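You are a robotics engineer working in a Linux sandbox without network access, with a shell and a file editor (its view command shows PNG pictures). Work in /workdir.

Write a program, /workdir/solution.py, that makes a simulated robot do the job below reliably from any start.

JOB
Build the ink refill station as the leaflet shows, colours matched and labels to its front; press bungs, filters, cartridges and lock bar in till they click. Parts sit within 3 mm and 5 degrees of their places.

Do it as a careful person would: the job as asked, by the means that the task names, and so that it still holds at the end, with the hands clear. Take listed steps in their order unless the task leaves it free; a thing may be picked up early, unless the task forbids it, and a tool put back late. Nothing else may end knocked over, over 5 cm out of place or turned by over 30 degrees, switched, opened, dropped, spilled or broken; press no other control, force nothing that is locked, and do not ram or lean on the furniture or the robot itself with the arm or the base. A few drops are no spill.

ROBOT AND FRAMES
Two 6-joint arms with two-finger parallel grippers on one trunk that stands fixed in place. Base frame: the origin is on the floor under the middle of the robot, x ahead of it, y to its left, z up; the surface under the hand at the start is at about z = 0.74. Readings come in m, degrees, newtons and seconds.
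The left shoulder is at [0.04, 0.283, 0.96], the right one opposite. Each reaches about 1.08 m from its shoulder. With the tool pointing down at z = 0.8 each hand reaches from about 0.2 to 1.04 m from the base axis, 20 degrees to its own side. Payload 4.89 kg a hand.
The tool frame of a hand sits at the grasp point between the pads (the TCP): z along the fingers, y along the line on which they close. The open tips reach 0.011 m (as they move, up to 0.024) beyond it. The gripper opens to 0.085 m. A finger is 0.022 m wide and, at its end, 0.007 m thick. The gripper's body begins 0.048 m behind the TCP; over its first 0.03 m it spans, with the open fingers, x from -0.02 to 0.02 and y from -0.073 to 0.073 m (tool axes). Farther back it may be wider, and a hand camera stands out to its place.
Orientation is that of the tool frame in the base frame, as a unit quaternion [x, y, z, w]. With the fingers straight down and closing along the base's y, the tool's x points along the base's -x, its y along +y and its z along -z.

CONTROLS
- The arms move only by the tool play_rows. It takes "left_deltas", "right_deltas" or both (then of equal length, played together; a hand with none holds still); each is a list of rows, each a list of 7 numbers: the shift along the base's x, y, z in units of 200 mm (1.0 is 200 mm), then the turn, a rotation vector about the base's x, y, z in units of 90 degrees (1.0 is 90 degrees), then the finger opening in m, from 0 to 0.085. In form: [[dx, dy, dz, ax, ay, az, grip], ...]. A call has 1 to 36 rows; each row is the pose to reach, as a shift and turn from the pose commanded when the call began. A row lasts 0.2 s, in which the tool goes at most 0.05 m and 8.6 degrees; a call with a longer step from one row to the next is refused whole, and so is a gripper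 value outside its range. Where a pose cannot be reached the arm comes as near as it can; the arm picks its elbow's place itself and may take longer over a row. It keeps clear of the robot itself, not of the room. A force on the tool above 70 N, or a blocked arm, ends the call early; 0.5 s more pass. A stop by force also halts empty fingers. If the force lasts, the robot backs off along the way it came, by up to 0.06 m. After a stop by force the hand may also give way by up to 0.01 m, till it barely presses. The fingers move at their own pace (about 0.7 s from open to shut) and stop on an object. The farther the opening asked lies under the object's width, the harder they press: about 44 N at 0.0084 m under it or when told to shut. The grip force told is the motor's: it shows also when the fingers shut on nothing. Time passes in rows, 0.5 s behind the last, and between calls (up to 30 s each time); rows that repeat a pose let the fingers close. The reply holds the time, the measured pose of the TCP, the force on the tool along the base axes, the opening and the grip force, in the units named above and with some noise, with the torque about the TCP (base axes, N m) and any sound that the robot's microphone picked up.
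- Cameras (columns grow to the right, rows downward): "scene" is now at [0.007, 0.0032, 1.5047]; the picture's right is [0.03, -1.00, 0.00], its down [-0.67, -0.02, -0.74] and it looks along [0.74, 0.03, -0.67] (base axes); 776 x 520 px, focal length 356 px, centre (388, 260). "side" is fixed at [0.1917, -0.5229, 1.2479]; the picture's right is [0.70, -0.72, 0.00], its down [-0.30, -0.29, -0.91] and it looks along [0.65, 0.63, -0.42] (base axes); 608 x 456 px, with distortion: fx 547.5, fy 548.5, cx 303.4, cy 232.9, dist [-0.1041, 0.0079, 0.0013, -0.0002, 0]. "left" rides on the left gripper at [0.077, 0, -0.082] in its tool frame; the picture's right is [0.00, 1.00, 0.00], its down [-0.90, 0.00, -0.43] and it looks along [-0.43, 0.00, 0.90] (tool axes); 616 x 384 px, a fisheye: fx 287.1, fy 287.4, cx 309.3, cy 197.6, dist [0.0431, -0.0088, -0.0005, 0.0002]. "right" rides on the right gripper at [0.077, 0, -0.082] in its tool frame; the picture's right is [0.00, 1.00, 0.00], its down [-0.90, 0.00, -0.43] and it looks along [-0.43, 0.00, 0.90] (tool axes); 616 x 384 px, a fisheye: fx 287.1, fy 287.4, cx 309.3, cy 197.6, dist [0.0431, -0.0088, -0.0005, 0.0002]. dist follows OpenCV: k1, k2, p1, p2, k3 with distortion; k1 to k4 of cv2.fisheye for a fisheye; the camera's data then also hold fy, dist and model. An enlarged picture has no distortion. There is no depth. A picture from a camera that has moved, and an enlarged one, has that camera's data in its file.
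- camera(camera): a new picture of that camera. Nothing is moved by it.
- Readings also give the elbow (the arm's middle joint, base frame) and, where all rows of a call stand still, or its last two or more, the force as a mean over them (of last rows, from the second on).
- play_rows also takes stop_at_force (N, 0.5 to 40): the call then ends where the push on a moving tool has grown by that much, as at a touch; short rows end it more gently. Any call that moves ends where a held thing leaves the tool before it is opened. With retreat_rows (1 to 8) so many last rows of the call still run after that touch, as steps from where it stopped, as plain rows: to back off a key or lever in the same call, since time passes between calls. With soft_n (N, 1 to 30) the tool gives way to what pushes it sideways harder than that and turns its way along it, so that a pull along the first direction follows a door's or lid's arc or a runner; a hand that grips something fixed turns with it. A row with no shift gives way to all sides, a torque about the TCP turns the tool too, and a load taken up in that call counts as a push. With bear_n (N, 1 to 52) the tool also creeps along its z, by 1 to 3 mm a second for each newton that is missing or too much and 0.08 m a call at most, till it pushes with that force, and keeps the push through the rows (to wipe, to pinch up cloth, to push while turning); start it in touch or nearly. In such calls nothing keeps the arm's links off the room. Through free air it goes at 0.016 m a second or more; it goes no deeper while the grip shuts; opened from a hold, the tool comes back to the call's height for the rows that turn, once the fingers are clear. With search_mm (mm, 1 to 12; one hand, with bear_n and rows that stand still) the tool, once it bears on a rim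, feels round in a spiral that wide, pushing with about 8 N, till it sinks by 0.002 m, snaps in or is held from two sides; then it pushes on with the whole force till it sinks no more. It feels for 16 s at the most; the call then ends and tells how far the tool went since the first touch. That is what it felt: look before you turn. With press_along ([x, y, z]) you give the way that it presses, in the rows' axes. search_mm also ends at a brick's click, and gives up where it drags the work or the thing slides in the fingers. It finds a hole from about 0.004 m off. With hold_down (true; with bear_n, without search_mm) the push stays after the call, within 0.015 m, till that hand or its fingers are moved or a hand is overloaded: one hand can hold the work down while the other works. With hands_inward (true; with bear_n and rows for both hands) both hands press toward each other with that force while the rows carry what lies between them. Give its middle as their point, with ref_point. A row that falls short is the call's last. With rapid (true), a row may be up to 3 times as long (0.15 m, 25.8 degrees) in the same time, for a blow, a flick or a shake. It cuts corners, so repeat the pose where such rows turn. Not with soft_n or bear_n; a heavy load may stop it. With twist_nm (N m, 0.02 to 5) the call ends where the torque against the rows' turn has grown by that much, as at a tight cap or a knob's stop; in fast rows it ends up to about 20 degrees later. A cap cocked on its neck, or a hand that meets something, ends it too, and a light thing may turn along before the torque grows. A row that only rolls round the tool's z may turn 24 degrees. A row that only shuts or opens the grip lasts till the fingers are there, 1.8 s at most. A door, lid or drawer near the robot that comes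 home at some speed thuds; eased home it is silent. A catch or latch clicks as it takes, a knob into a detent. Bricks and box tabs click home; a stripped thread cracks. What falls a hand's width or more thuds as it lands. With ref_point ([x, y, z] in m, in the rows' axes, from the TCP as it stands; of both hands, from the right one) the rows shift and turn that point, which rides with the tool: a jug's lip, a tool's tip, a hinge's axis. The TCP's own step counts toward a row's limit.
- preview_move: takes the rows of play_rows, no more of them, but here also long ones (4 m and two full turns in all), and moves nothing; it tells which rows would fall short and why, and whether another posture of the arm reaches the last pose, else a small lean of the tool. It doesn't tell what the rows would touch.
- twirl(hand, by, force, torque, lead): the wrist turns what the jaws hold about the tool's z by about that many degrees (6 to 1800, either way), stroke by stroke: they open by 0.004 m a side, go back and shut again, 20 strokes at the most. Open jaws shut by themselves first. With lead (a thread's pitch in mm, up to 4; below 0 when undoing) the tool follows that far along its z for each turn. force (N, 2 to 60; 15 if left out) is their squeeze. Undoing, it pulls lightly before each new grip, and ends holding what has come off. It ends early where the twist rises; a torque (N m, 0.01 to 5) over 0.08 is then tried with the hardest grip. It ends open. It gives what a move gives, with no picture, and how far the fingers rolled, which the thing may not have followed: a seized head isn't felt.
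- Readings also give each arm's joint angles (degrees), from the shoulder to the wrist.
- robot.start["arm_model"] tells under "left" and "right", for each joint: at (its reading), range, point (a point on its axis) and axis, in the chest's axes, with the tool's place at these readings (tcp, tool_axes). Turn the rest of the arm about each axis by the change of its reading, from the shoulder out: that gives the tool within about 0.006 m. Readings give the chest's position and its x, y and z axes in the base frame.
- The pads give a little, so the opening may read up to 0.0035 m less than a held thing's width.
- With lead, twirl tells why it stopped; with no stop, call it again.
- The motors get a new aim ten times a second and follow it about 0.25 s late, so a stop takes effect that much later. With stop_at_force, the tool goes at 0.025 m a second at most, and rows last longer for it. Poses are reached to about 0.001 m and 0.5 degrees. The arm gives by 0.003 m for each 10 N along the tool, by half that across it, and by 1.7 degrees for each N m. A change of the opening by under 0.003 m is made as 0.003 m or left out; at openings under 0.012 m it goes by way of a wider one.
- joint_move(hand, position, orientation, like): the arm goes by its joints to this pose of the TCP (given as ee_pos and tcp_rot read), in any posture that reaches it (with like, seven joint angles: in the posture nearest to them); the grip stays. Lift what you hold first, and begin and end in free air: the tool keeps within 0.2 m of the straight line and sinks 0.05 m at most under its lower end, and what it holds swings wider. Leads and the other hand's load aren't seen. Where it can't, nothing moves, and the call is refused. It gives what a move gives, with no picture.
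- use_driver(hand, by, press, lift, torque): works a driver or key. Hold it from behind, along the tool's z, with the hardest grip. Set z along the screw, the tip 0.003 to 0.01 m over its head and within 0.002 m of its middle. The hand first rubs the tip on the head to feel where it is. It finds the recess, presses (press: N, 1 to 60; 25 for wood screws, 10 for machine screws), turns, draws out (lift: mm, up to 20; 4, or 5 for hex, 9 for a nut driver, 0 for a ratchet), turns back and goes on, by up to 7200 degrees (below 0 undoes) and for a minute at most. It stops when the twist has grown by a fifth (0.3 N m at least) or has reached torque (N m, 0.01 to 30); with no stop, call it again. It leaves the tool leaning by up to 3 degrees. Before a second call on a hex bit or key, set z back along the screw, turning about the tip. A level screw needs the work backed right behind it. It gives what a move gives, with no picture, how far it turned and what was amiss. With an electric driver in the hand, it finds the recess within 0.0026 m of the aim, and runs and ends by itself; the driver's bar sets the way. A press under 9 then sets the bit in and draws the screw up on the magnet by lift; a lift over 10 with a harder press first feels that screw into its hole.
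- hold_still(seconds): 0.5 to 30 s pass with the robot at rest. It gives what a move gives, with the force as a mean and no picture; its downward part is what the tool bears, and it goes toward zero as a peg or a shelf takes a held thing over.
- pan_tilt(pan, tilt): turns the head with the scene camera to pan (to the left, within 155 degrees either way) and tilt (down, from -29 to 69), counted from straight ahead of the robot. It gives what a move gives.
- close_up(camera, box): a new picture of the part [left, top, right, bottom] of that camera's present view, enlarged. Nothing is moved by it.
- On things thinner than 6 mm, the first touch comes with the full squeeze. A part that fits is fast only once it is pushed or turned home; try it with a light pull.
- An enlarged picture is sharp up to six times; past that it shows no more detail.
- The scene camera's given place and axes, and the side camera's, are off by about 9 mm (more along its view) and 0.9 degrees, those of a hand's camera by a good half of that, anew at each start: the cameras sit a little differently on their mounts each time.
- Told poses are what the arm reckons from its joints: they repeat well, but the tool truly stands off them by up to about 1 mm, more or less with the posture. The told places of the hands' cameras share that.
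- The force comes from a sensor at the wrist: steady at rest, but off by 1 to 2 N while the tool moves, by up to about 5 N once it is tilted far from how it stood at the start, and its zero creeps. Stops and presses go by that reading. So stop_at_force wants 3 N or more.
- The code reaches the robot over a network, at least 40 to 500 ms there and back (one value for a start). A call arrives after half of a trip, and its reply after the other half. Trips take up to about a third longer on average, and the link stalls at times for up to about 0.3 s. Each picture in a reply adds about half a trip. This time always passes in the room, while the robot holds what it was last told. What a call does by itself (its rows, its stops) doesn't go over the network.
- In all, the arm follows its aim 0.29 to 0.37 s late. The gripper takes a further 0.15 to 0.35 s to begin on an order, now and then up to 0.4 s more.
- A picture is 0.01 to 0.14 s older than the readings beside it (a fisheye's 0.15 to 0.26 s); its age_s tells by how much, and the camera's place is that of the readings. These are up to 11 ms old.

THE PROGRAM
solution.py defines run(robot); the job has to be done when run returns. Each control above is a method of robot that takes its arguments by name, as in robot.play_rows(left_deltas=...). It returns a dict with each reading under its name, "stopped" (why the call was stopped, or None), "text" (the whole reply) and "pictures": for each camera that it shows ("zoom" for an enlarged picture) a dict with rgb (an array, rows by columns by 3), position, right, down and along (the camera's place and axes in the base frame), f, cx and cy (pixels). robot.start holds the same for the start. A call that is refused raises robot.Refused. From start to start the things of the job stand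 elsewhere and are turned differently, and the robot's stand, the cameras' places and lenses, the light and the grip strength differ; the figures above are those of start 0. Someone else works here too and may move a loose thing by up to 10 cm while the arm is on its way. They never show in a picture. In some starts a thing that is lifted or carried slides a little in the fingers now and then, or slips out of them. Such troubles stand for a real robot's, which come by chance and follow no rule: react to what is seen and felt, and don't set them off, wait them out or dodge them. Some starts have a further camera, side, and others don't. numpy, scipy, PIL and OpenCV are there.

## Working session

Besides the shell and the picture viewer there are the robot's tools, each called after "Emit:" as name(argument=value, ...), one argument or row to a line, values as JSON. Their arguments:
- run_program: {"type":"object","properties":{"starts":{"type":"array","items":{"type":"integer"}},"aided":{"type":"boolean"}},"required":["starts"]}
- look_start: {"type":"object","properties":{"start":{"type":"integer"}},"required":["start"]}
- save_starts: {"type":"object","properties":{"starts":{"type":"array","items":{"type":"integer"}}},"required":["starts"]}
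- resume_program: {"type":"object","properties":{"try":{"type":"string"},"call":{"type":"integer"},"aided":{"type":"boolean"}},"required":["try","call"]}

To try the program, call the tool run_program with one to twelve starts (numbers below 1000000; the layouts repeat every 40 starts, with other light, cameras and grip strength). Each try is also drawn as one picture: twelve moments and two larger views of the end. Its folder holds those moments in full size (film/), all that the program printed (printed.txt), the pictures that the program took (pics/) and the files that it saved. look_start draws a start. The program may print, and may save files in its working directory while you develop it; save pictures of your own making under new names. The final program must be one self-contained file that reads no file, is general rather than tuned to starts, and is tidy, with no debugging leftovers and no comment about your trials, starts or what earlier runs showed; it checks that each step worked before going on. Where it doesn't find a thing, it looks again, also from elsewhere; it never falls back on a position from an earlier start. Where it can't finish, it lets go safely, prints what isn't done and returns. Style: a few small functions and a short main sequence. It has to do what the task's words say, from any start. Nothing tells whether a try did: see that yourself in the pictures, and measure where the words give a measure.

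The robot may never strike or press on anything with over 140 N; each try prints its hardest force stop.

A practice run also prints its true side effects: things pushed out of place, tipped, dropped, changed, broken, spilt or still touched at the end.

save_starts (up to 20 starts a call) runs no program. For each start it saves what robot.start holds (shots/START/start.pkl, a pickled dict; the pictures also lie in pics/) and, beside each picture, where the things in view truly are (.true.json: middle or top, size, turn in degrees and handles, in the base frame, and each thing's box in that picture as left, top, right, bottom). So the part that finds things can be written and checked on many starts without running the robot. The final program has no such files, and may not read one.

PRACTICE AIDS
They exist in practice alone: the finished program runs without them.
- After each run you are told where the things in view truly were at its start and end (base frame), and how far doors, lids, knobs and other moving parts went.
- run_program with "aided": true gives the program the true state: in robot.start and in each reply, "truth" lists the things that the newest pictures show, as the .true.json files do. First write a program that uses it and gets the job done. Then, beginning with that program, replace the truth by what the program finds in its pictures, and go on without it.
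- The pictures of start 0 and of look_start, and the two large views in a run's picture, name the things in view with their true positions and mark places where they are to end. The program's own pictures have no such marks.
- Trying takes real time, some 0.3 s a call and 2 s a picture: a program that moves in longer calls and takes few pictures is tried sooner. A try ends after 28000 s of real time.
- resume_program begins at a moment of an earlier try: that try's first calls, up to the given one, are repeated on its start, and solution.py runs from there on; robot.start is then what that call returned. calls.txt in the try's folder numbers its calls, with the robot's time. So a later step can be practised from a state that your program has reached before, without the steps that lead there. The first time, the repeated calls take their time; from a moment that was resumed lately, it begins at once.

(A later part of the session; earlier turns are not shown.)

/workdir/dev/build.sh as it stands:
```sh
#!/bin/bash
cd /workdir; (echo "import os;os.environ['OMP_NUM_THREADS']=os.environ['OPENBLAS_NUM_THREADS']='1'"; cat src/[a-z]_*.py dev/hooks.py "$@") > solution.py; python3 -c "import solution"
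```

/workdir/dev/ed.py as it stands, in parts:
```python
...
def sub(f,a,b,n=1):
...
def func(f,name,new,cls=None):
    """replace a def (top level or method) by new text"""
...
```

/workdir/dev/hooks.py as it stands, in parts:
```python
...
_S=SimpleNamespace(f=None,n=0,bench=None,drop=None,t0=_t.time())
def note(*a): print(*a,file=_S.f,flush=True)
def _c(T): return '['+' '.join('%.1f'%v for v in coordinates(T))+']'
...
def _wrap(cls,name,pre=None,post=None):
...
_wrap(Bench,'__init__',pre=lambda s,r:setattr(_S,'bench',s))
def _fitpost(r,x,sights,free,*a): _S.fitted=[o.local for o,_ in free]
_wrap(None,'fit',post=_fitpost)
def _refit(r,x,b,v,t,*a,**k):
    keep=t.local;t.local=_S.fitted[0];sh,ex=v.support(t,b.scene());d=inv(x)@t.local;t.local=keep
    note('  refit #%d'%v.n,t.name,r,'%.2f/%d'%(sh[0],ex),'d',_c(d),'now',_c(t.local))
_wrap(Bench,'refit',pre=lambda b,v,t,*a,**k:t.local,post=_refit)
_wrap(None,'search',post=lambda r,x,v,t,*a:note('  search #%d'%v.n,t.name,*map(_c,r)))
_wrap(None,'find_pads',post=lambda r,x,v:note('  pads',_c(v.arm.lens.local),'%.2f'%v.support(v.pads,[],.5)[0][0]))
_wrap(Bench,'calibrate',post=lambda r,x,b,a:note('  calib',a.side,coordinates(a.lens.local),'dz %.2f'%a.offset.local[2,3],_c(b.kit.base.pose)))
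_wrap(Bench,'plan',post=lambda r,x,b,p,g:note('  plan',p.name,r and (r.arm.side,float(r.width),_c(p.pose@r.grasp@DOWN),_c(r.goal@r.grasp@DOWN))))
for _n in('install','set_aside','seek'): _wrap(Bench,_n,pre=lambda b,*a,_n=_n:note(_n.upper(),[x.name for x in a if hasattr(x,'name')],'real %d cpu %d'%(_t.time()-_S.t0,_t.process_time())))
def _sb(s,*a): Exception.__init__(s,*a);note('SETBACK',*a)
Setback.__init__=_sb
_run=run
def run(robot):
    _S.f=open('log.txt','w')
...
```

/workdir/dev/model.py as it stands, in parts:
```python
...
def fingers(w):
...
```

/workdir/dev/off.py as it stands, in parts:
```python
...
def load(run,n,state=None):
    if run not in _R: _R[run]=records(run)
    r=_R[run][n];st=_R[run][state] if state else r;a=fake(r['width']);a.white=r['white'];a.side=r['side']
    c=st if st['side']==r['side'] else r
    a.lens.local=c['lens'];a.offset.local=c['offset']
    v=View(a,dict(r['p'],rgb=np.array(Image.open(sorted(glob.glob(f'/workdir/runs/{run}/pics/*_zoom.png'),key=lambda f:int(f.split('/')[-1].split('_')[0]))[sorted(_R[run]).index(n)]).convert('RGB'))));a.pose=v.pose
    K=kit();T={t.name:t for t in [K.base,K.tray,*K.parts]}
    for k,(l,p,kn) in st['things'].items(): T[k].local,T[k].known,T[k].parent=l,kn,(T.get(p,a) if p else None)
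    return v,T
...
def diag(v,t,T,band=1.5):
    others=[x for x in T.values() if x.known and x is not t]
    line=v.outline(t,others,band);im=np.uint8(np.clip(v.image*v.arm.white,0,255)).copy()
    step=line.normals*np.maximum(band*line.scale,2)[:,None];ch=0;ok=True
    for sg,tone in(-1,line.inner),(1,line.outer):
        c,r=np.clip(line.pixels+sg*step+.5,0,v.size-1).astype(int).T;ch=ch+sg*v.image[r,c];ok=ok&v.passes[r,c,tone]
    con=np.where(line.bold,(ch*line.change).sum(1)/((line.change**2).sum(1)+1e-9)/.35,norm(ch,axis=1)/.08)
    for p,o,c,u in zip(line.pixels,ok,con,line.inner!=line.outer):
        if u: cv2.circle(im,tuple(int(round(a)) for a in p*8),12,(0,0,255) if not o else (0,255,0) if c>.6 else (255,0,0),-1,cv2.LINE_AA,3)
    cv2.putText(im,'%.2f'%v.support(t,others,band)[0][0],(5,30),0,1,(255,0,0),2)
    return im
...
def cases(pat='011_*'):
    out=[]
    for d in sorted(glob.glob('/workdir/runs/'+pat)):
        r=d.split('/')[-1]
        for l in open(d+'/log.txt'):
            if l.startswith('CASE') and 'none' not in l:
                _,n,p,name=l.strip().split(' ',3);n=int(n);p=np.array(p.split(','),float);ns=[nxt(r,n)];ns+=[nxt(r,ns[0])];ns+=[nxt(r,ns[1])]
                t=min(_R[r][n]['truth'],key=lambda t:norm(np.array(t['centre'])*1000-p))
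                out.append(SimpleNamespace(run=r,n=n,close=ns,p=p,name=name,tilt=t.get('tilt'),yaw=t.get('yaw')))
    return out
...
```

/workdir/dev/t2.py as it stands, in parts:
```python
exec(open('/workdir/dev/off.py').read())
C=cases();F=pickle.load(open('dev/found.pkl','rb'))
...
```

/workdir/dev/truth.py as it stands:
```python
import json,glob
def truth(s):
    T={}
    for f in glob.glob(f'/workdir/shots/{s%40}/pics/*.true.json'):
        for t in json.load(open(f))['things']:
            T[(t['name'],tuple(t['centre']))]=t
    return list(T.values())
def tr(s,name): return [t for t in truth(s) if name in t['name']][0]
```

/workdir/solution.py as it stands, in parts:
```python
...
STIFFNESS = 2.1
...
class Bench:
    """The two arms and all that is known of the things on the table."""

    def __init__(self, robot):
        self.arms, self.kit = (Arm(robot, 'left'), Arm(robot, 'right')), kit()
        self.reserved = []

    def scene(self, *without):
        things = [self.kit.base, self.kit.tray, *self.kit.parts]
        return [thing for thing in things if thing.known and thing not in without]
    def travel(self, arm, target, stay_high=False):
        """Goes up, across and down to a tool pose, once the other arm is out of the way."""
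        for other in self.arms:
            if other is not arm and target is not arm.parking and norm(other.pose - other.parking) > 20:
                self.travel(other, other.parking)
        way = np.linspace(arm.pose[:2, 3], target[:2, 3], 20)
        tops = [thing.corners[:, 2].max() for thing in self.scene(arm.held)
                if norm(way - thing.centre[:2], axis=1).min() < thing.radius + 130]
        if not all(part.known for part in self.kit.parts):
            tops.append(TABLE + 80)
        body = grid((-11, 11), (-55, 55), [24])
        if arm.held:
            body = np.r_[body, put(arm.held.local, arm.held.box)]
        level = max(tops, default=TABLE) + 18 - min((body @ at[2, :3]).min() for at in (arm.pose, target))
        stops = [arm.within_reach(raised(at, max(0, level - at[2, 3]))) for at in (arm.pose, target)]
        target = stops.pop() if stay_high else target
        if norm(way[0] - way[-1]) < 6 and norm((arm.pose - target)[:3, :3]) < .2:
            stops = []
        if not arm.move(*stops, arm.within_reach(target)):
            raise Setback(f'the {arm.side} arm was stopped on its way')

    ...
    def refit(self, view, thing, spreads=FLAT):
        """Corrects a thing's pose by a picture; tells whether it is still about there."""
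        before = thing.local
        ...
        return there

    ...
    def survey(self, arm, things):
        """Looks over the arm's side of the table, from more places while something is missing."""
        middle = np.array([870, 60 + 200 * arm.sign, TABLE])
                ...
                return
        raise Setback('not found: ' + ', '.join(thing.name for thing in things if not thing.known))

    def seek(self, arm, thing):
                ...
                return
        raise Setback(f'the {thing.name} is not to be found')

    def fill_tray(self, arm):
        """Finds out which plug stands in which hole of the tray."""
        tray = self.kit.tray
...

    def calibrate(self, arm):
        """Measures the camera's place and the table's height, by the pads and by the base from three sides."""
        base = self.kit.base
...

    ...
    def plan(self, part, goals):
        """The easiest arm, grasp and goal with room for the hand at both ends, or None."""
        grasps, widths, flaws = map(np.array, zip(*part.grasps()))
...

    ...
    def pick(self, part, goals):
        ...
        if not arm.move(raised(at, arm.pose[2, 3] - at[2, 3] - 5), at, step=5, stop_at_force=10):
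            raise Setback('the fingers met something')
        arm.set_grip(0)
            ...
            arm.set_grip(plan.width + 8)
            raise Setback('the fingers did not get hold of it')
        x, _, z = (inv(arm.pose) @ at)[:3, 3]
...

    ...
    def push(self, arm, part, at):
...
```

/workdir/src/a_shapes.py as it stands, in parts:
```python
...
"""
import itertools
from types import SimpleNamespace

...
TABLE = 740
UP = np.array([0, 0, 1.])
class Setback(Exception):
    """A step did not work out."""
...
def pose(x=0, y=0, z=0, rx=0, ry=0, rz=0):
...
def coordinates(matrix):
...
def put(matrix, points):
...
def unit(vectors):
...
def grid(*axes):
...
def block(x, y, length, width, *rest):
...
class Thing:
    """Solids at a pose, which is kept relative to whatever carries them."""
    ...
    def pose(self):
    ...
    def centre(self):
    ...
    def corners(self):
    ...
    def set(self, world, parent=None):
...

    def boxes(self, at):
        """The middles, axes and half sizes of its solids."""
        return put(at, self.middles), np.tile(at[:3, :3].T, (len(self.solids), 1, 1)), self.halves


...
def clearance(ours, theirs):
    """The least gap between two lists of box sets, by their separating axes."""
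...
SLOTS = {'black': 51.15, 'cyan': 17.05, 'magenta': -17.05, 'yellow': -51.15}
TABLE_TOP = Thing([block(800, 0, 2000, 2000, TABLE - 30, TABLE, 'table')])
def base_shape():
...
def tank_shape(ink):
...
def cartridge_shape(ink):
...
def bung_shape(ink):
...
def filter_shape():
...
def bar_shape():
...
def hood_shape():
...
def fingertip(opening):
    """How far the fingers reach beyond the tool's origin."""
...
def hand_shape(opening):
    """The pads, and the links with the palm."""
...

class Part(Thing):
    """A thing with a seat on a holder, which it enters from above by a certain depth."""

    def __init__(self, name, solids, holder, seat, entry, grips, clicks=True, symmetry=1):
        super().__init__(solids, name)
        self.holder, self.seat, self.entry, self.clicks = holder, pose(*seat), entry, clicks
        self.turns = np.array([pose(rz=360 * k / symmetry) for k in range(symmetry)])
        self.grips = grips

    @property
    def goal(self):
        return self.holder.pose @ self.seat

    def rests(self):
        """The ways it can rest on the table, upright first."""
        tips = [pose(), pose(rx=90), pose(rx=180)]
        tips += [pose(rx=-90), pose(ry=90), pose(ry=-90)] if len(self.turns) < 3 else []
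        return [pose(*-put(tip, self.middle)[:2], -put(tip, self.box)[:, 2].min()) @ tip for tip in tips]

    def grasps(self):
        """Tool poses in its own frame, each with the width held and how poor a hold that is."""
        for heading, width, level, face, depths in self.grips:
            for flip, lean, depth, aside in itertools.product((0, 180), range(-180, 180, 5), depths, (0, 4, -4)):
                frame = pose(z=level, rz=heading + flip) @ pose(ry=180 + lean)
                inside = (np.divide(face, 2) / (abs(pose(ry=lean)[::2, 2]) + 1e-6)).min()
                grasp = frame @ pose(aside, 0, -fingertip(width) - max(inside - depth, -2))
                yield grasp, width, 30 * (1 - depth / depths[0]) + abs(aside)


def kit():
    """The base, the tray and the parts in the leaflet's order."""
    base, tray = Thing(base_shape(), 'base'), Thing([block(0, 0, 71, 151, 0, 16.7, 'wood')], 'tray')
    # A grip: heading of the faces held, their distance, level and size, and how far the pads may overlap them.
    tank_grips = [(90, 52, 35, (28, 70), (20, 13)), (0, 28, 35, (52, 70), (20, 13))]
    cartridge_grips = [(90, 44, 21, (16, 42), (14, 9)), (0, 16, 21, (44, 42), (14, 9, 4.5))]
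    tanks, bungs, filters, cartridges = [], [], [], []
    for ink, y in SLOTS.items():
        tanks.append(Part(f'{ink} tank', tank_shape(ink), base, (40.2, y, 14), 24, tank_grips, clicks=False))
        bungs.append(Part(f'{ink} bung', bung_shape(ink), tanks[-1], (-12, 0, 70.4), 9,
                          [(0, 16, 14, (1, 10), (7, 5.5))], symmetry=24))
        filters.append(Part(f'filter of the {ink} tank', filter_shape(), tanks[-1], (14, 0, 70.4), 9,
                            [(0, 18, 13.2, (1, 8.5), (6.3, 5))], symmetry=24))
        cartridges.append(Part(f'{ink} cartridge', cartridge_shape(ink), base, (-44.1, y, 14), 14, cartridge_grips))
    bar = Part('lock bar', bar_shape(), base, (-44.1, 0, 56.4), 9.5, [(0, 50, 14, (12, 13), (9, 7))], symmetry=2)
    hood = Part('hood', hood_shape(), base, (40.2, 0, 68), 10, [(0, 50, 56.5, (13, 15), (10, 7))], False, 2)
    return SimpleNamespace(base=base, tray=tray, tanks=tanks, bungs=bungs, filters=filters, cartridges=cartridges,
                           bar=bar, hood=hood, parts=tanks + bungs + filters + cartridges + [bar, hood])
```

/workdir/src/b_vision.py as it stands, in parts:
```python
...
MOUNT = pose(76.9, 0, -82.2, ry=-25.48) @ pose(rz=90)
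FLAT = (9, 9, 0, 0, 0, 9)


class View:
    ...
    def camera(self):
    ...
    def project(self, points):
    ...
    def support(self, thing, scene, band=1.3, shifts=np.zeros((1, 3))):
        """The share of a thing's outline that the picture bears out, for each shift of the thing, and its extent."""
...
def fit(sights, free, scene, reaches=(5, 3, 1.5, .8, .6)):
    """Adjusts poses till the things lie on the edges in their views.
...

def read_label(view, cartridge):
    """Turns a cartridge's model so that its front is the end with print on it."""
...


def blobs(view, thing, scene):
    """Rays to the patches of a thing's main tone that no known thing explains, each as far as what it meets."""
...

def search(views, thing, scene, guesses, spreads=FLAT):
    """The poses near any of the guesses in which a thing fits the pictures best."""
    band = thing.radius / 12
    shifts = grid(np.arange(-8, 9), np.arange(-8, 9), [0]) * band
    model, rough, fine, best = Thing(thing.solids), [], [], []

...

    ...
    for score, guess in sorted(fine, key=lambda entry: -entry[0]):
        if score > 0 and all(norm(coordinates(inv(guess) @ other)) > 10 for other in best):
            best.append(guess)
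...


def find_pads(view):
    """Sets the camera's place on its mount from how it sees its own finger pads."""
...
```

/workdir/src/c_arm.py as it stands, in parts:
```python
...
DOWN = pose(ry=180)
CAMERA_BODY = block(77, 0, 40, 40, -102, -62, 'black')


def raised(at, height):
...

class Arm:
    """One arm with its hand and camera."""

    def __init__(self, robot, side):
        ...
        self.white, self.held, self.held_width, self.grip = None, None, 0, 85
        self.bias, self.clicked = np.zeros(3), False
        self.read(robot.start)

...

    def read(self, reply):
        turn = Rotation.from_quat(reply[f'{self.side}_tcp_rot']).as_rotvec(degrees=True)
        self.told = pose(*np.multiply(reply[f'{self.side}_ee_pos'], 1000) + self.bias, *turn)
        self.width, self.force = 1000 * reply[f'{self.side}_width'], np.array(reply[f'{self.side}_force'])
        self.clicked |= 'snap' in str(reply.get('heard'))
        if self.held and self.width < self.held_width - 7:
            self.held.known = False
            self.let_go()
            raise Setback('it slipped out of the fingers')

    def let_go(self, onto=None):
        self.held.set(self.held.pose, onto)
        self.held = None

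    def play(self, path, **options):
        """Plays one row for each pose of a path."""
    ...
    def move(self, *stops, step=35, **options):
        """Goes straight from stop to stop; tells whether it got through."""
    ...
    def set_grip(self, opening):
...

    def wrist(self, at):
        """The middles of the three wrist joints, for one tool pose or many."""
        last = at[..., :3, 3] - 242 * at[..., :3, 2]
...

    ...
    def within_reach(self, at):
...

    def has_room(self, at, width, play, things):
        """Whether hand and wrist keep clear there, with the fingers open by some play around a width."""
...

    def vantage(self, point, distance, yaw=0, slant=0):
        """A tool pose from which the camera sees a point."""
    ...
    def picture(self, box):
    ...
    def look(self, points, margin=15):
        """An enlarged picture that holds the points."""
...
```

```bash
cd /workdir && python3 - <<'E'
import sys;sys.path.insert(0,'dev')
from ed import *
func('a_shapes','Part','''
class Part(Thing):
    """A thing with a seat on a holder, which it enters from above by a certain depth."""

    def __init__(self, name, solids, holder, seat, entry, grips, clicks=True, symmetry=1):
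        super().__init__(solids, name)
        self.holder, self.seat, self.entry, self.grips = holder, pose(*seat), entry, grips
        self.clicks, self.clicked = clicks, False
        self.turns = np.array([pose(rz=360 * k / symmetry) for k in range(symmetry)])

    @property
    def goal(self):
        return self.holder.pose @ self.seat

    @property
    def home(self):
        errors = [coordinates(inv(self.goal @ turn) @ self.pose) for turn in self.turns]
        placed = any(norm(error[:3]) < 3 and norm(error[3:]) < 5 for error in errors)
        return self.known and placed and (self.clicked or not self.clicks)

    def attitudes(self, tilts, yaws):
        """The turns that tilt it by some angles, with its top toward some headings."""
        spins = range(0, 360 // len(self.turns), 90)
        return [pose(rz=yaw) @ pose(ry=tilt) @ pose(rz=spin) for yaw, tilt, spin in grid(yaws, tilts, spins)]

    @functools.cached_property
    def grasps(self):
        """Tool poses in its own frame, the widths held and how poor each hold is."""
        found = []
        for (middle, width, face, depths), flip, lean in itertools.product(self.grips, (0, 180), range(0, 360, 5)):
            frame = middle @ pose(rz=flip) @ pose(ry=lean)
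            inside = (np.divide(face, 2) / (abs(pose(ry=lean)[::2, 2]) + 1e-6)).min()
            for depth, aside in itertools.product(depths, (0, 4, -4, 7, -7)):
                grasp = frame @ pose(aside, 0, -fingertip(width) - max(inside - depth, -2.5))
                found.append((grasp, width, 30 * (1 - depth / depths[0]) + aside ** 2 / 4))
        return [np.array(column) for column in zip(*found)]
''')
func('a_shapes','kit','''
def kit():
    """The base, the tray and the parts in the leaflet's order."""
    base, tray = Thing(base_shape(), 'base'), Thing([block(0, 0, 71, 151, 0, 16.7, 'wood')], 'tray')
    # A grip: a frame between two faces, their distance along its y, their size, and how far the pads overlap them.
    tank_grips = [(pose(z=35, rz=90), 52, (28, 70), (20, 13)), (pose(z=35), 28, (52, 70), (20, 13))]
    cartridge_grips = [(pose(z=21, rz=90), 44, (16, 42), (14, 9)), (pose(z=21), 16, (44, 42), (14, 9, 4.5))]
    bung_grips = [(pose(z=14), 16, (1, 10), (7, 5.5)), (pose(z=9.5, rx=90), 19, (5, 5), (5,))]
    filter_grips = [(pose(z=13), 18, (1, 9), (6.5, 5)), (pose(z=11.5, rx=90), 23, (4, 4), (5,))]
    bar_grips, hood_grips = [(pose(z=14), 50, (12, 13), (9, 7))], [(pose(z=56.5), 50, (13, 15), (10, 7))]
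    tanks, bungs, filters, cartridges = [], [], [], []
    for ink, y in SLOTS.items():
        tank = Part(f'{ink} tank', tank_shape(ink), base, (40.2, y, 14), 24, tank_grips, clicks=False)
        tanks.append(tank)
        bungs.append(Part(f'{ink} bung', bung_shape(ink), tank, (-12, 0, 70.4), 9, bung_grips, symmetry=24))
        filters.append(Part(f'filter for {ink}', filter_shape(), tank, (14, 0, 70.9), 9, filter_grips, symmetry=24))
        cartridges.append(Part(f'{ink} cartridge', cartridge_shape(ink), base, (-44.1, y, 14), 14, cartridge_grips))
    bar = Part('lock bar', bar_shape(), base, (-44.1, 0, 56.4), 9.5, bar_grips, symmetry=2)
    hood = Part('hood', hood_shape(), base, (40.2, 0, 68), 10, hood_grips, clicks=False, symmetry=2)
    return SimpleNamespace(base=base, tray=tray, tanks=tanks, plugs=bungs + filters, cartridges=cartridges,
                           bar=bar, hood=hood, parts=tanks + bungs + filters + cartridges + [bar, hood])
''')
sub('a_shapes',"import itertools\n","import functools\nimport itertools\n")
sub('a_shapes','''    def boxes(self, at):
''','''    def resting(self, turn, x, y, level=TABLE):
        """Its pose with that turn, its main solid over a point and its lowest edge at a level."""
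        middle = put(turn, self.middles[0])
        return pose(x - middle[0], y - middle[1], level - put(turn, self.edges[:, :3])[:, 2].min()) @ turn

    def boxes(self, at):
''')
func('b_vision','stances','''
def stances(view, thing, place, turns, step=np.inf):
    """Poses in which a thing would hide a place, resting on the table or on anything up to that height."""
    ray = place - view.camera[:3, 3]
    for turn, level in itertools.product(turns, {TABLE, *np.arange(place[2], TABLE + 2, -step)}):
        height = put(thing.resting(turn, 0, 0, level), thing.middles[0])[2]
        yield thing.resting(turn, *(place + ray / ray[2] * (height - place[2]))[:2], level)
''')
func('b_vision','read_label','''
def read_label(views, cartridge):
    """Turns a cartridge's model so that its front is the end with print on it."""
    sights = [unit(put(inv(cartridge.pose), view.camera[:3, 3]))[0] for view in views]
    best = np.argmax(np.abs(sights))
    view, end = views[best], np.sign(sights[best])
    face = grid([22 * end], np.linspace(-5.5, 5.5, 20), np.linspace(21, 31, 20)).reshape(20, 20, 3)
    seen = cv2.remap(view.image, np.float32(view.project(put(cartridge.pose, face))), None, cv2.INTER_LINEAR)
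    if (norm(seen.std(0).mean(0)) > .15 * seen.mean()) != (end < 0):
        cartridge.local = cartridge.local @ pose(rz=180)
''')
sub('b_vision',"FLAT = (9, 9, 0, 0, 0, 9)\n","FLAT, LOOSE = (9, 9, 0, 0, 0, 9), (9, 9, 9, 9, 9, 9)\n")
func('c_arm','read','''
    def read(self, reply):
        before = self.told
        turn = Rotation.from_quat(reply[f'{self.side}_tcp_rot']).as_rotvec(degrees=True)
        self.told = pose(*np.multiply(reply[f'{self.side}_ee_pos'], 1000) + self.bias, *turn)
        self.width, self.load = 1000 * reply[f'{self.side}_width'], reply[f'{self.side}_force'][2]
        self.clicked |= 'snap' in str(reply.get('heard'))
        if self.held and self.width < self.held_width - 7:
            lost, self.held = self.held, None
            lost.set(pose(*.6 * (before - self.told)[:3, 3]) @ lost.pose)
            lost.known = False
            raise Setback('it slipped out of the fingers')
''')
func('c_arm','let_go','')
sub('c_arm',"self.bias, self.clicked = np.zeros(3), False","self.told, self.bias, self.clicked = np.eye(4), np.zeros(3), False")
sub('c_arm','''    def wrist(self, at):
''','''    def push(self, at, force):
        """Pushes down toward a tool pose and eases off again; tells how far above it the tool was stopped."""
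        free = self.load
        self.move(raised(at, -force / STIFFNESS), step=2, stop_at_force=force + 5)
        self.move(raised(self.pose, (self.load - free) / STIFFNESS))
        return self.pose[2, 3] - at[2, 3]

    def release(self, onto=None):
        self.held.set(self.held.pose, onto)
        self.held = None
        self.set_grip(self.width + 6)
        self.move(withdrawn(self.pose, 40), step=12)

    def wrist(self, at):
''')
sub('c_arm','''class Arm:
''','''def withdrawn(at, distance):
    """A tool pose moved as steeply upward as the plane of the pads allows."""
    return pose(*distance * unit(UP - at[2, 1] * at[:3, 1])) @ at


@functools.cache
def whole_hand(opening):
    return Thing(sum(hand_shape(opening), [block(77, 0, 40, 40, -102, -62, 'black')]))


class Arm:
''')
sub('c_arm',"CAMERA_BODY = block(77, 0, 40, 40, -102, -62, 'black')\n","STIFFNESS = 2.1  # N for each mm that the arm gives.\n")
func('c_arm','has_room','''
    def has_room(self, at, width, play, obstacles):
        """Whether hand and wrist keep clear there, with the fingers open by some play around a width."""
        ours = [whole_hand(width + play).boxes(at @ pose(z=fingertip(width) - fingertip(width + play) + .5)),
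                (self.wrist(at), np.tile(np.eye(3), (3, 1, 1)), np.full((3, 3), 65))]
        return clearance(ours, obstacles) > .5
''')
E
cat > src/d_job.py <<'E'


# ---------------------------------------------------------------- finding things

SURE = .5
UPRIGHT = [pose(rz=yaw) for yaw in range(0, 360, 10)]


class Bench:
    """The two arms and all that is known of the things on the table."""

    def __init__(self, robot):
        self.arms, self.kit = (Arm(robot, 'left'), Arm(robot, 'right')), kit()
        self.arm, self.reserved = self.arms[1], []

    def scene(self, without=None):
        things = [self.kit.base, self.kit.tray, *self.kit.parts]
        return [thing for thing in things if thing.known and without not in (thing, thing.parent or thing)]

    def obstacles(self, without=None):
        return [thing.boxes(thing.pose) for thing in self.scene(without)]

    def travel(self, arm, target, stay_high=False):
        """Goes up, across and down to a tool pose, once the other arm is out of the way."""
        for other in self.arms:
            if other is not arm and target is not arm.parking and norm(other.pose - other.parking) > 20:
                self.travel(other, other.parking)
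        self.arm, way = arm, np.linspace(arm.pose[:2, 3], target[:2, 3], 20)
        tops = [thing.corners[:, 2].max() for thing in self.scene(arm)
                if norm(way - thing.centre[:2], axis=1).min() < thing.radius + 130]
        if not all(part.known for part in self.kit.parts):
            tops.append(TABLE + 80)
        body = np.r_[grid((-11, 11), (-55, 55), [24]), [(97, 0, -62)]]
        if arm.held:
            body = np.r_[body, put(arm.held.local, arm.held.box)]
        level = max(tops, default=TABLE) + 18 - min((body @ at[2, :3]).min() for at in (arm.pose, target))
        stops = [arm.within_reach(raised(at, max(0, level - at[2, 3]))) for at in (arm.pose, target)]
        target = stops.pop() if stay_high else target
        if not arm.move(*stops, arm.within_reach(target)):
            raise Setback(f'the {arm.side} arm was stopped on its way')

    def watch(self, arm, points, distance, margin, yaw=0, slant=0):
        """Goes where the camera sees some points, and takes a picture of them."""
        arm.grip = arm.grip if arm.held else 85
        self.travel(arm, arm.vantage(points.mean(0), distance, yaw, slant), stay_high=True)
        return arm.look(points, margin)

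    def refit(self, view, thing, spreads=FLAT):
        """Corrects a thing's pose by a picture; tells whether it is still about there."""
        before, scene, results = thing.local, self.scene(), []
        for reaches in (1.2, .8, .6), (max(5, thing.radius / 12), 5, 3, 1.5, .8, .6):
            fit([(view, thing)], [(thing, spreads)], scene, reaches)
            results.append((view.support(thing, scene)[0][0], thing.local))
            thing.local = before
        share, best = max(results, key=lambda result: result[0])
        thing.local = best if share > SURE else before
        return share > SURE

    def spot(self, view, thing):
        """Searches a picture for a thing that stands on the table, and makes sure of it from close by."""
        scene = self.scene(thing)
        guesses = [x for place in blobs(view, thing, scene) for x in stances(view, thing, place, UPRIGHT, [TABLE])]
        for guess in search([view], thing, scene, guesses):
            thing.set(guess)
            yaw = np.degrees(np.arctan(guess[1, 0] / (guess[0, 0] + 1e-9)))
            close = self.watch(view.arm, thing.corners, 170 + thing.radius / 2, 15, yaw, 10)
            if self.refit(close, thing):
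                return self.accept([close], thing)
        return False

    def spot_fallen(self, view, part):
        """Searches a picture for a part that may lie any way up, and makes sure of it from three sides."""
        scene, turns = self.scene(part), part.attitudes(np.linspace(0, 180, 9), range(0, 360, 20))
        guesses = [guess for place in blobs(view, part, scene)
                   for guess in stances(view, part, place, turns, {TABLE, round(place[2])})]
        for guess in search([view], part, scene, guesses, apart=3):
            place = put(guess, part.middles[0])
            views = [self.watch(view.arm, put(guess, part.box), 190 + part.radius / 2, 25, yaw, 28)
                     for yaw in (-90, 0, 90)]
            levels = np.arange(TABLE, put(guess, part.box)[:, 2].min() + part.radius / 2, part.radius / 4.5)[-7:]
            for found in search(views, part, scene, stances(view, part, place, turns, levels), LOOSE)[:1]:
                x, y, z, _, _, yaw = coordinates(found)
                part.set(pose(x, y, z, rz=yaw) if found[2, 2] > .997 else found)
                if np.median([close.support(part, scene)[0] for close in views]) > SURE + .1:
                    return self.accept(views, part)
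        return False

    def accept(self, views, thing):
        if thing in self.kit.cartridges:
            read_label(views, thing)
        thing.known = True
        return True

    def survey(self, arm, things):
        """Looks over the arm's side of the table, from more places while something is missing."""
        middle = np.array([870, 60 + 200 * arm.sign, TABLE])
        for x, y, yaw in (0, 0, 0), (0, 70, -35), (0, -70, 35), (-170, 0, 0), (40, 130, 20), (40, -130, -20):
            self.travel(arm, arm.vantage(middle + [x, y, 0], 400, yaw))
            view = arm.picture([110, 10, 510, 310])
            if all([thing.known or self.spot(view, thing) for thing in things]):
                return
        raise Setback('not found: ' + ', '.join(thing.name for thing in things if not thing.known))

    def seek(self, thing):
        """Finds a thing that has been moved or dropped, looking farther and farther around."""
        last, spot = np.r_[thing.centre[:2], TABLE], self.spot_fallen if thing in self.kit.parts else self.spot
        for x, y, yaw in ((0, 0, 0), (0, 60, -80), (0, -60, 80), (-200, 0, 0), (120, 0, 0), (0, 220, 0),
                          (0, -220, 0), (-200, 250, 0), (-200, -250, 0)):
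            middle = np.clip(last + [x, y, 0], (560, -450, 0), (950, 500, TABLE))
            arm = self.arm if self.arm.held else min(self.arms, key=lambda arm: norm(arm.shoulder - middle))
            if spot(self.watch(arm, middle[None], 360, 190, yaw), thing):
                return
        thing.known = False
        raise Setback(f'the {thing.name} is not to be found')

    def fill_tray(self, plugs):
        """Finds out which plug stands in which hole of the tray."""
        tray = self.kit.tray
        view = self.watch(self.arm, tray.corners, 200, 15)
        self.refit(view, tray)
        holes = [pose(x, y, 9) for x, y in grid((-18, 18), (54, 18, -18, -54))]
        for plug in plugs:
            plug.known = False
        for plug in plugs:
            shares = []
            for hole in holes:
                plug.set(tray.pose @ hole)
                shares.append(view.support(plug, self.scene())[0][0])
            if max(shares) > SURE:
                plug.set(tray.pose @ holes.pop(np.argmax(shares)), tray)
                plug.known = True

    def calibrate(self, arm):
        """Measures the camera's place and the table's height, by the pads and by the base from three sides."""
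        base = self.kit.base
        self.travel(arm, pose(620, 60 + 200 * arm.sign, 1000) @ DOWN)
        hand = arm.picture([160, 200, 460, 384])
        for _ in range(3):
            arm.lens.local = arm.offset.local = np.eye(4)
            find_pads(hand)
            if not base.known:
                self.survey(arm, [base])
            sights = [(self.watch(arm, base.corners, 230, 5, yaw * arm.sign), base) for yaw in (-70, 70, 0)]
            free = [(arm.lens, (5, 5, 5, 1, 1, 1)), (arm.offset, (0, 0, 2, 0, 0, 0)), (base, FLAT)]
            fit(sights + [(hand, hand.pads)] * 4, free, self.scene(), (8, 5, 3, 1.5, 1, .8, .8))
            base.known = all(view.support(base, self.scene())[0] > SURE for view, _ in sights)
            if base.known:
                return
        raise Setback('the base is not seen clearly')


# ---------------------------------------------------------------- handling things

WORKPLACE = pose(690, 55, TABLE)
PLAY = 7


class Builder(Bench):
    """Moves the things that the bench knows of."""

    def plan(self, part, goals):
        """The easiest arm, grasp and goal with room for the hand at both ends, or None."""
        grasps, widths, flaws = part.grasps
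        ends = part.pose @ part.turns, np.concatenate([goal @ part.turns for goal in goals])
        around, options = self.obstacles(part) + [TABLE_TOP.boxes(np.eye(4))], []
        for arm in self.arms:
            strains = [np.array([arm.strain(at @ grasps) for at in poses]).T for poses in ends]
            costs = flaws + strains[0].min(1) + strains[1].min(1)
            options += [(costs[k], arm, k, strains) for k in np.flatnonzero(costs < np.inf)]
        for _, arm, k, strains in sorted(options, key=lambda option: option[0]):
            starts, stops = ([poses[n] for n in np.argsort(strain[k])[:6] if strain[k, n] < np.inf]
                             for poses, strain in zip(ends, strains))
            starts = (at for at in starts if arm.has_room(at @ grasps[k], widths[k], PLAY, around + [part.boxes(at)]))
            stops = (at for at in stops if arm.has_room(at @ grasps[k], widths[k], 4, around))
            for start, stop in zip(starts, stops):
                part.set(start, part.parent)
                return SimpleNamespace(arm=arm, grasp=grasps[k], width=widths[k], goal=stop)

    def free_spot(self, part):
        """The nearest point of the table with room all round for a part."""
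        size = 2 * part.radius + 50 if part.pose[2, 2] > .9 else 180
        room, taken = Thing([block(0, 0, size, size, 0, 50, 'table')]), self.reserved + self.obstacles(part)
        return min(grid(range(600, 790, 20), range(-280, 450, 20)), key=lambda xy: (
            max(0, -clearance([room.boxes(pose(*xy, TABLE))], taken)), norm(xy - part.centre[:2])))

    def stages(self, part):
        """Lists of poses at a free spot, those first from which a part's seat is the fewest moves away."""
        spot, around, ahead = self.free_spot(part), range(0, 360, 30), range(-60, 61, 30)
        for tilt, yaws, drop in (0, [0], 0), (0, around, 0), (90, ahead, 0), (90, ahead, 7), (180, around, 0):
            yield [part.resting(turn, *spot, TABLE + drop) for turn in part.attitudes([tilt], yaws)]

    def pick(self, part, plan):
        """Checks from above that a part is still there, grips it and lifts it."""
        arm, planned = plan.arm, part.pose @ plan.grasp
        arm.grip = plan.width + PLAY
        self.travel(arm, withdrawn(planned, max(30, part.corners[:, 2].max() + 36 - planned[2, 3])))
        part.known = self.refit(arm.look(part.corners, 20), part)
        at = part.pose @ plan.grasp
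        if not part.known or norm(coordinates(inv(planned) @ at)) > 6:
            raise Setback('it is no longer where it was')
        if not arm.move(withdrawn(at, norm((arm.pose - at)[:3, 3]) - 5), at, step=5, stop_at_force=10):
            part.known = False
            raise Setback('the fingers met something')
        arm.set_grip(0)
        if not -4 < arm.width - plan.width < 3:
            arm.set_grip(plan.width + PLAY)
            part.known = False
            raise Setback('the fingers did not get hold of it')
        x, _, z = (inv(arm.pose) @ at)[:3, 3]
        part.set(arm.pose @ pose(x, 0, z) @ inv(plan.grasp), arm)
        arm.held, arm.held_width = part, arm.width
        arm.move(raised(arm.pose, 20), step=7)

    def put_down(self, goal=None):
        """Sets the held part on the table, as it hangs unless a pose is given."""
        arm, part = self.arm, self.arm.held
        goal = part.resting(part.pose, *self.free_spot(part)) if goal is None else goal
        self.travel(arm, raised(goal @ inv(part.local), 12))
        arm.push(goal @ inv(part.local), 2)
        arm.release()
        part.known = goal[2, 2] > .99 and part not in self.kit.plugs
        part.set(goal)

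    def drag_clear(self, part):
        """Draws a part that cannot be gripped away from its neighbours, with the shut fingers on top of it."""
        others, points = self.obstacles(part), put(part.pose, part.edges[:, :3])
        top = points[points[:, 2] > points[:, 2].max() - 1].mean(0)
        way = max((turn[:3, 0] for turn in UPRIGHT), key=lambda way: sum(
            clearance([part.boxes(pose(*k * way) @ part.pose)], others) for k in (8, 16, 24)) - way[0])
        touches = [pose(*top + aside * way, rx, ry) @ pose(rz=yaw) @ DOWN @ pose(z=-fingertip(0))
                   for aside, rx, ry, yaw in itertools.product((0, 4), (0, 20, -20), (0, 20, -20), range(0, 360, 15))]
        for arm, at in sorted(itertools.product(self.arms, touches), key=lambda pair: pair[0].strain(pair[1])):
            if arm.strain(at) < np.inf and all(arm.has_room(pose(*k * way) @ at, 0, 0, others) for k in (0, 25)):
                arm.grip, part.known = 0, False
                self.travel(arm, raised(at, 15))
                arm.move(raised(at, -2), raised(pose(*25 * way) @ at, -2), step=2, stop_at_force=12)
                arm.move(raised(arm.pose, 40), step=10)
                return
        raise Setback('there is no room for the fingers')

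    def set_aside(self, part):
        """Moves a part to a free spot, as nearly upright as one move can bring it."""
        plan = next(filter(None, (self.plan(part, goals) for goals in self.stages(part))), None)
        if plan:
            self.pick(part, plan)
            self.put_down(plan.goal)
        else:
            self.drag_clear(part)

    def line_up(self, part, turn):
        """Brings the held part just over its seat, by sight; tells the tool pose that seats it."""
        arm, base, hold = self.arm, self.kit.base, turn @ inv(part.local)
        self.travel(arm, part.goal @ hold, stay_high=True)
        if not self.refit(arm.look(np.r_[part.corners, base.corners], 5), base):
            self.seek(base)
            self.travel(arm, part.goal @ hold, stay_high=True)
        over = raised(part.goal @ hold, part.entry + 7)
        if not arm.move(raised(over, .9 * (arm.pose - over)[2, 3]), over, step=5, stop_at_force=6):
            raise Setback('it met something over its seat')
        self.refit(arm.look(np.r_[part.corners, put(part.goal, part.box)], 25), part.holder, (1, 1, 0, 0, 0, 1))
        return part.goal @ hold

    def insert(self, part, turn):
        """Pushes the held part home, feeling round for its seat if need be, and checks by ear or by sight."""
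        arm, at, force = self.arm, self.line_up(part, turn), 29 if part.clicks else 5
        arm.clicked = False
        short = arm.push(at, force)
        if not (arm.clicked if part.clicks else short < 6):
            arm.play([arm.pose] * 2, bear_n=10, search_mm=5)
            short = arm.push(raised(arm.pose, (at - arm.pose)[2, 3]), force)
        if not (arm.clicked or -1.8 < short < 6):
            raise Setback('it did not go into its seat')
        arm.release()
        part.set(part.goal, part.holder)
        if part.clicks and not arm.clicked:
            self.press(part)
        part.clicked = arm.clicked
        part.known = part.clicked if part.clicks else self.refit(arm.look(part.corners, 25), part)

    def press(self, part):
        """Presses on top of a part with the shut fingers."""
        arm, at = self.arm, pose(*part.centre[:2], part.corners[:, 2].max() + fingertip(0)) @ DOWN
        arm.set_grip(0)
        self.travel(arm, raised(at, 12))
        arm.push(at, 34)
        arm.move(raised(at, 40), step=12)

    def persist(self, thing, step, done):
        """Repeats a step till it has worked, starting afresh after each setback."""
        for _ in range(10):
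            if not thing.known and thing.parent is self.kit.tray:
                self.seek(self.kit.tray)
                self.fill_tray([plug for plug in self.kit.plugs if plug.parent is self.kit.tray])
            if not thing.known:
                self.seek(thing)
            try:
                if self.arm.held:
                    self.put_down()
                elif done():
                    return
                else:
                    step(thing)
            except Setback as setback:
                print(f'{thing.name}: {setback}; trying again')
                self.arm.move(withdrawn(self.arm.pose, 40), step=10)
        raise Setback(f'the {thing.name} could not be brought to its place')

    def slide_base(self, base):
        """Grips the base by its middle divider and slides it to the workplace."""
        arm = self.arms[0]
        divider = min((pose(33, 0, 24, ry=-lean) @ DOWN @ pose(z=-fingertip(5)) for lean in range(0, 36, 5)),
                      key=lambda grasp: arm.strain(base.pose @ grasp))
        arm.grip = 22
        self.travel(arm, raised(base.pose @ divider, 70))
        base.known = self.refit(arm.look(base.corners), base)
        at = base.pose @ divider
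        if not (base.known and arm.move(raised(at, 25)) and arm.move(at, step=5, stop_at_force=10)):
            raise Setback('it is no longer where it was')
        arm.set_grip(0)
        arm.move(WORKPLACE @ divider, step=12)
        x, y, _, _, _, yaw = coordinates(arm.pose @ inv(divider))
        base.set(pose(x, y, TABLE, rz=yaw))
        arm.set_grip(20)
        arm.move(raised(arm.pose, 90), step=15)
        base.known = self.refit(self.watch(arm, base.corners, 230, 15), base)

    def draw_up_base(self):
        """Brings the base to where both hands reach all its seats, after clearing its way."""
        base, room = self.kit.base, Thing([block(0, 0, 200, 230, 0, 50, 'table')])
        way = np.linspace(coordinates(base.pose), coordinates(WORKPLACE), 6)
        self.reserved = [room.boxes(pose(*place)) for place in way[1:]]
        for part in self.kit.tanks + self.kit.cartridges:
            self.persist(part, self.set_aside, lambda: clearance([part.boxes(part.pose)], self.reserved) > 0)
        self.persist(base, self.slide_base, lambda: norm(coordinates(inv(WORKPLACE) @ base.pose)) < 20)
        self.reserved = []

    def advance(self, part):
        """Puts a part in its seat, or else where it can be gripped for that."""
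        plan = self.plan(part, [part.goal])
        if plan:
            self.pick(part, plan)
            self.insert(part, inv(part.goal) @ plan.goal)
        else:
            self.set_aside(part)

    def install(self, part):
        self.persist(part, self.advance, lambda: part.home)
        part.set(part.pose, part.holder)

    def stand_clear(self):
        if self.arm.held:
            self.put_down()
        self.travel(self.arm, self.arm.parking)


def run(robot):
    builder = Builder(robot)
    (left, right), things = builder.arms, builder.kit
    try:
        builder.calibrate(right)
        builder.survey(right, [things.tray, things.bar, *things.cartridges[::-1]])
        builder.fill_tray(things.plugs)
        builder.calibrate(left)
        builder.survey(left, [*things.tanks[::-1], things.hood])
        builder.draw_up_base()
        for part in things.parts:
            builder.install(part)
        print('The station is built.')
    except (Setback, robot.Refused) as reason:
        print(f'Stopped: {reason}. Not in place:', ', '.join(part.name for part in things.parts if not part.home))
    try:
        builder.stand_clear()
    except (Setback, robot.Refused) as reason:
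        print(f'The hand may not be clear: {reason}.')
E
python3 - <<'E'
import sys;sys.path.insert(0,'dev')
from ed import *
func('b_vision','stances','''
def stances(view, thing, place, turns, levels):
    """Poses in which a thing would hide a place, for each turn and each level to rest on."""
    ray = place - view.camera[:3, 3]
    for turn, level in itertools.product(turns, levels):
        height = put(thing.resting(turn, 0, 0, level), thing.middles[0])[2]
        yield thing.resting(turn, *(place + ray / ray[2] * (height - place[2]))[:2], level)
''')
sub('b_vision',"guesses, spreads=FLAT):","guesses, spreads=FLAT, apart=6):")
sub('b_vision',"norm(coordinates(inv(guess) @ other)) > 10","norm(coordinates(inv(guess @ middle) @ other @ middle)[:apart]) > 10")
sub('b_vision',"    band = thing.radius / 12\n","    band, middle = thing.radius / 12, pose(*thing.middle)\n")
f='/workdir/dev/hooks.py';s=open(f).read()
a=s.index("def _fitpost");b=s.index("def _sb")
s=s[:a]+'''def _refit(r,x,b,v,t,*a,**k):
    sh,ex=v.support(t,b.scene())
    note('  refit #%d'%v.n,t.name,r,'%.2f/%d'%(sh[0],ex),'d',_c(inv(x)@t.local),'now',_c(t.local))
_wrap(Bench,'refit',pre=lambda b,v,t,*a,**k:t.local,post=_refit)
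def _tl(t,P): return '(%.0f %.0f %.0f tilt %.0f head %.0f)'%(*put(P,t.middle),np.degrees(np.arccos(P[2,2].clip(-1,1))),np.degrees(np.arctan2(*P[1::-1,2 if abs(P[2,2])<.98 else 0])))
_wrap(None,'search',post=lambda r,x,v,t,*a,**k:note('  search #%d'%v[0].n,t.name,*[_tl(t,P) for P in r]))
_wrap(Bench,'accept',post=lambda r,x,b,vs,t:len(vs)>1 and note('  found',t.name,_tl(t,t.pose),np.array([v.support(t,b.scene())[0][0] for v in vs])))
_wrap(None,'find_pads',post=lambda r,x,v:note('  pads',_c(v.arm.lens.local),'%.2f'%v.support(v.pads,[],.5)[0][0]))
_wrap(Bench,'calibrate',post=lambda r,x,b,a:note('  calib',a.side,coordinates(a.lens.local),'dz %.2f'%a.offset.local[2,3],_c(b.kit.base.pose)))
_wrap(Builder,'plan',post=lambda r,x,b,p,g:note('  plan',p.name,r and (r.arm.side,float(r.width),_c(p.pose@r.grasp@DOWN),_c(r.goal@r.grasp@DOWN),_tl(p,r.goal))))
_wrap(Arm,'push',post=lambda r,x,a,at,f:note('  push',a.held and a.held.name,f,'off',(a.pose-at)[:2,3],'short %.1f'%r,a.clicked))
for _n in('install','set_aside','seek','drag_clear','press'): _wrap(Builder,_n,pre=lambda b,*a,_n=_n:note(_n.upper(),[x.name for x in a if hasattr(x,'name')],'real %d cpu %d'%(_t.time()-_S.t0,_t.process_time())))
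'''+s[b:]
open(f,'w').write(s)
sub('/workdir/dev/off.py',"for k,(l,p,kn) in st['things'].items(): T[k]","for k,(l,p,kn) in st['things'].items(): k=ren(k);T[k]")
sub('/workdir/dev/off.py',"_R={}","_R={}\ndef ren(k): return k.replace('of the','for').replace(' tank','') if 'filter' in k else k")
sub('/workdir/dev/off.py',"name=name,","name=ren(name),")
sub('/workdir/dev/off.py',"(ch*line.change).sum(1)/((line.change**2).sum(1)+1e-9)/.35","(ch*line.probe).sum(1)/(line.jump+1e-9)/.35")
E
dev/build.sh
cat > dev/t4.py <<'E'
exec(open('/workdir/dev/off.py').read())
from multiprocessing import Pool
cv2.setNumThreads(1)
C=cases();S=pickle.load(open('shots/0/start.pkl','rb'))
def builder(T):
    b=Builder(SimpleNamespace(start=S));U={t.name:t for t in [b.kit.base,b.kit.tray,*b.kit.parts]}
    for k,t in T.items(): U[k].set(t.pose);U[k].known=t.known
    return b,U
def one(i):
    c=C[i];t0=time.time()
    v,T=load(c.run,c.n);b,T=builder(T);p=T[c.name];views=[load(c.run,n)[0] for n in c.close];asked=[]
    def watch(arm,pts,d,m,yaw,sl):
        if yaw==0: asked.append(int(norm(pts.mean(0)-c.p)))
        return views[yaw//90+1]
    b.watch=watch
    ok=b.spot_fallen(v,p);tilt=np.degrees(np.arccos(p.pose[2,2]))
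    return f'{i} {c.name[:14]:14} {ok} asked {asked} err {norm(p.centre-c.p):.1f} tilt {c.tilt} {tilt-c.tilt:+.1f} {time.time()-t0:.0f}s',p.pose if ok else None
if __name__=='__main__':
    idx=[int(a) for a in sys.argv[1:]] or [i for i,c in enumerate(C) if c.p[2]>700 and (c.tilt or c.p[2]>762 or i%9==0)]
    out={}
    for i,(s,P) in zip(idx,Pool(2).imap(one,idx)): print(s,flush=True);out[i]=P
    pickle.dump(out,open('dev/found.pkl','wb'))
E
time timeout 570 python3 dev/t4.py
```

```text
0 black bung     True asked [12] err 0.3 tilt 0 +0.0 39s
3 yellow bung    True asked [4] err 0.6 tilt 92 -1.4 20s
6 filter for yel True asked [1] err 0.2 tilt 135 +0.4 30s
7 black cartridg True asked [1] err 0.7 tilt 90 -0.1 107s
9 magenta cartri True asked [0] err 0.8 tilt 0 +0.0 93s
11 cyan bung      True asked [3] err 1.1 tilt 92 -0.3 30s
12 magenta bung   True asked [0] err 0.6 tilt 92 +0.5 35s
13 yellow bung    True asked [1] err 1.5 tilt 0 +0.0 26s
15 filter for mag True asked [2] err 0.2 tilt 116 +2.1 42s
18 cyan cartridge True asked [0] err 0.4 tilt 0 +0.0 124s
21 cyan bung      True asked [0] err 0.9 tilt 92 +1.6 20s
22 magenta bung   True asked [0] err 0.3 tilt 91 +1.5 18s
23 yellow bung    True asked [4] err 0.7 tilt 92 -1.1 20s
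25 filter for mag True asked [1] err 0.5 tilt 50 -0.3 32s
27 black cartridg True asked [1] err 0.3 tilt 0 +0.0 163s
28 cyan cartridge False asked [283, 320] err 207.0 tilt 90 -89.7 37s
30 black bung     True asked [0] err 0.7 tilt 92 -0.2 21s
32 magenta bung   True asked [0] err 0.5 tilt 92 +1.7 20s
33 yellow bung    True asked [0] err 1.1 tilt 92 +0.3 24s
34 filter for bla True asked [1] err 2.4 tilt 0 +178.5 57s
36 filter for yel True asked [40] err 42.5 tilt 0 +179.9 57s
40 black bung     True asked [1] err 1.2 tilt 91 +0.9 28s
44 filter for bla True asked [1] err 1.1 tilt 91 +0.1 27s
real	9m30.016s
user	0m0.401s
sys	0m0.078s
```

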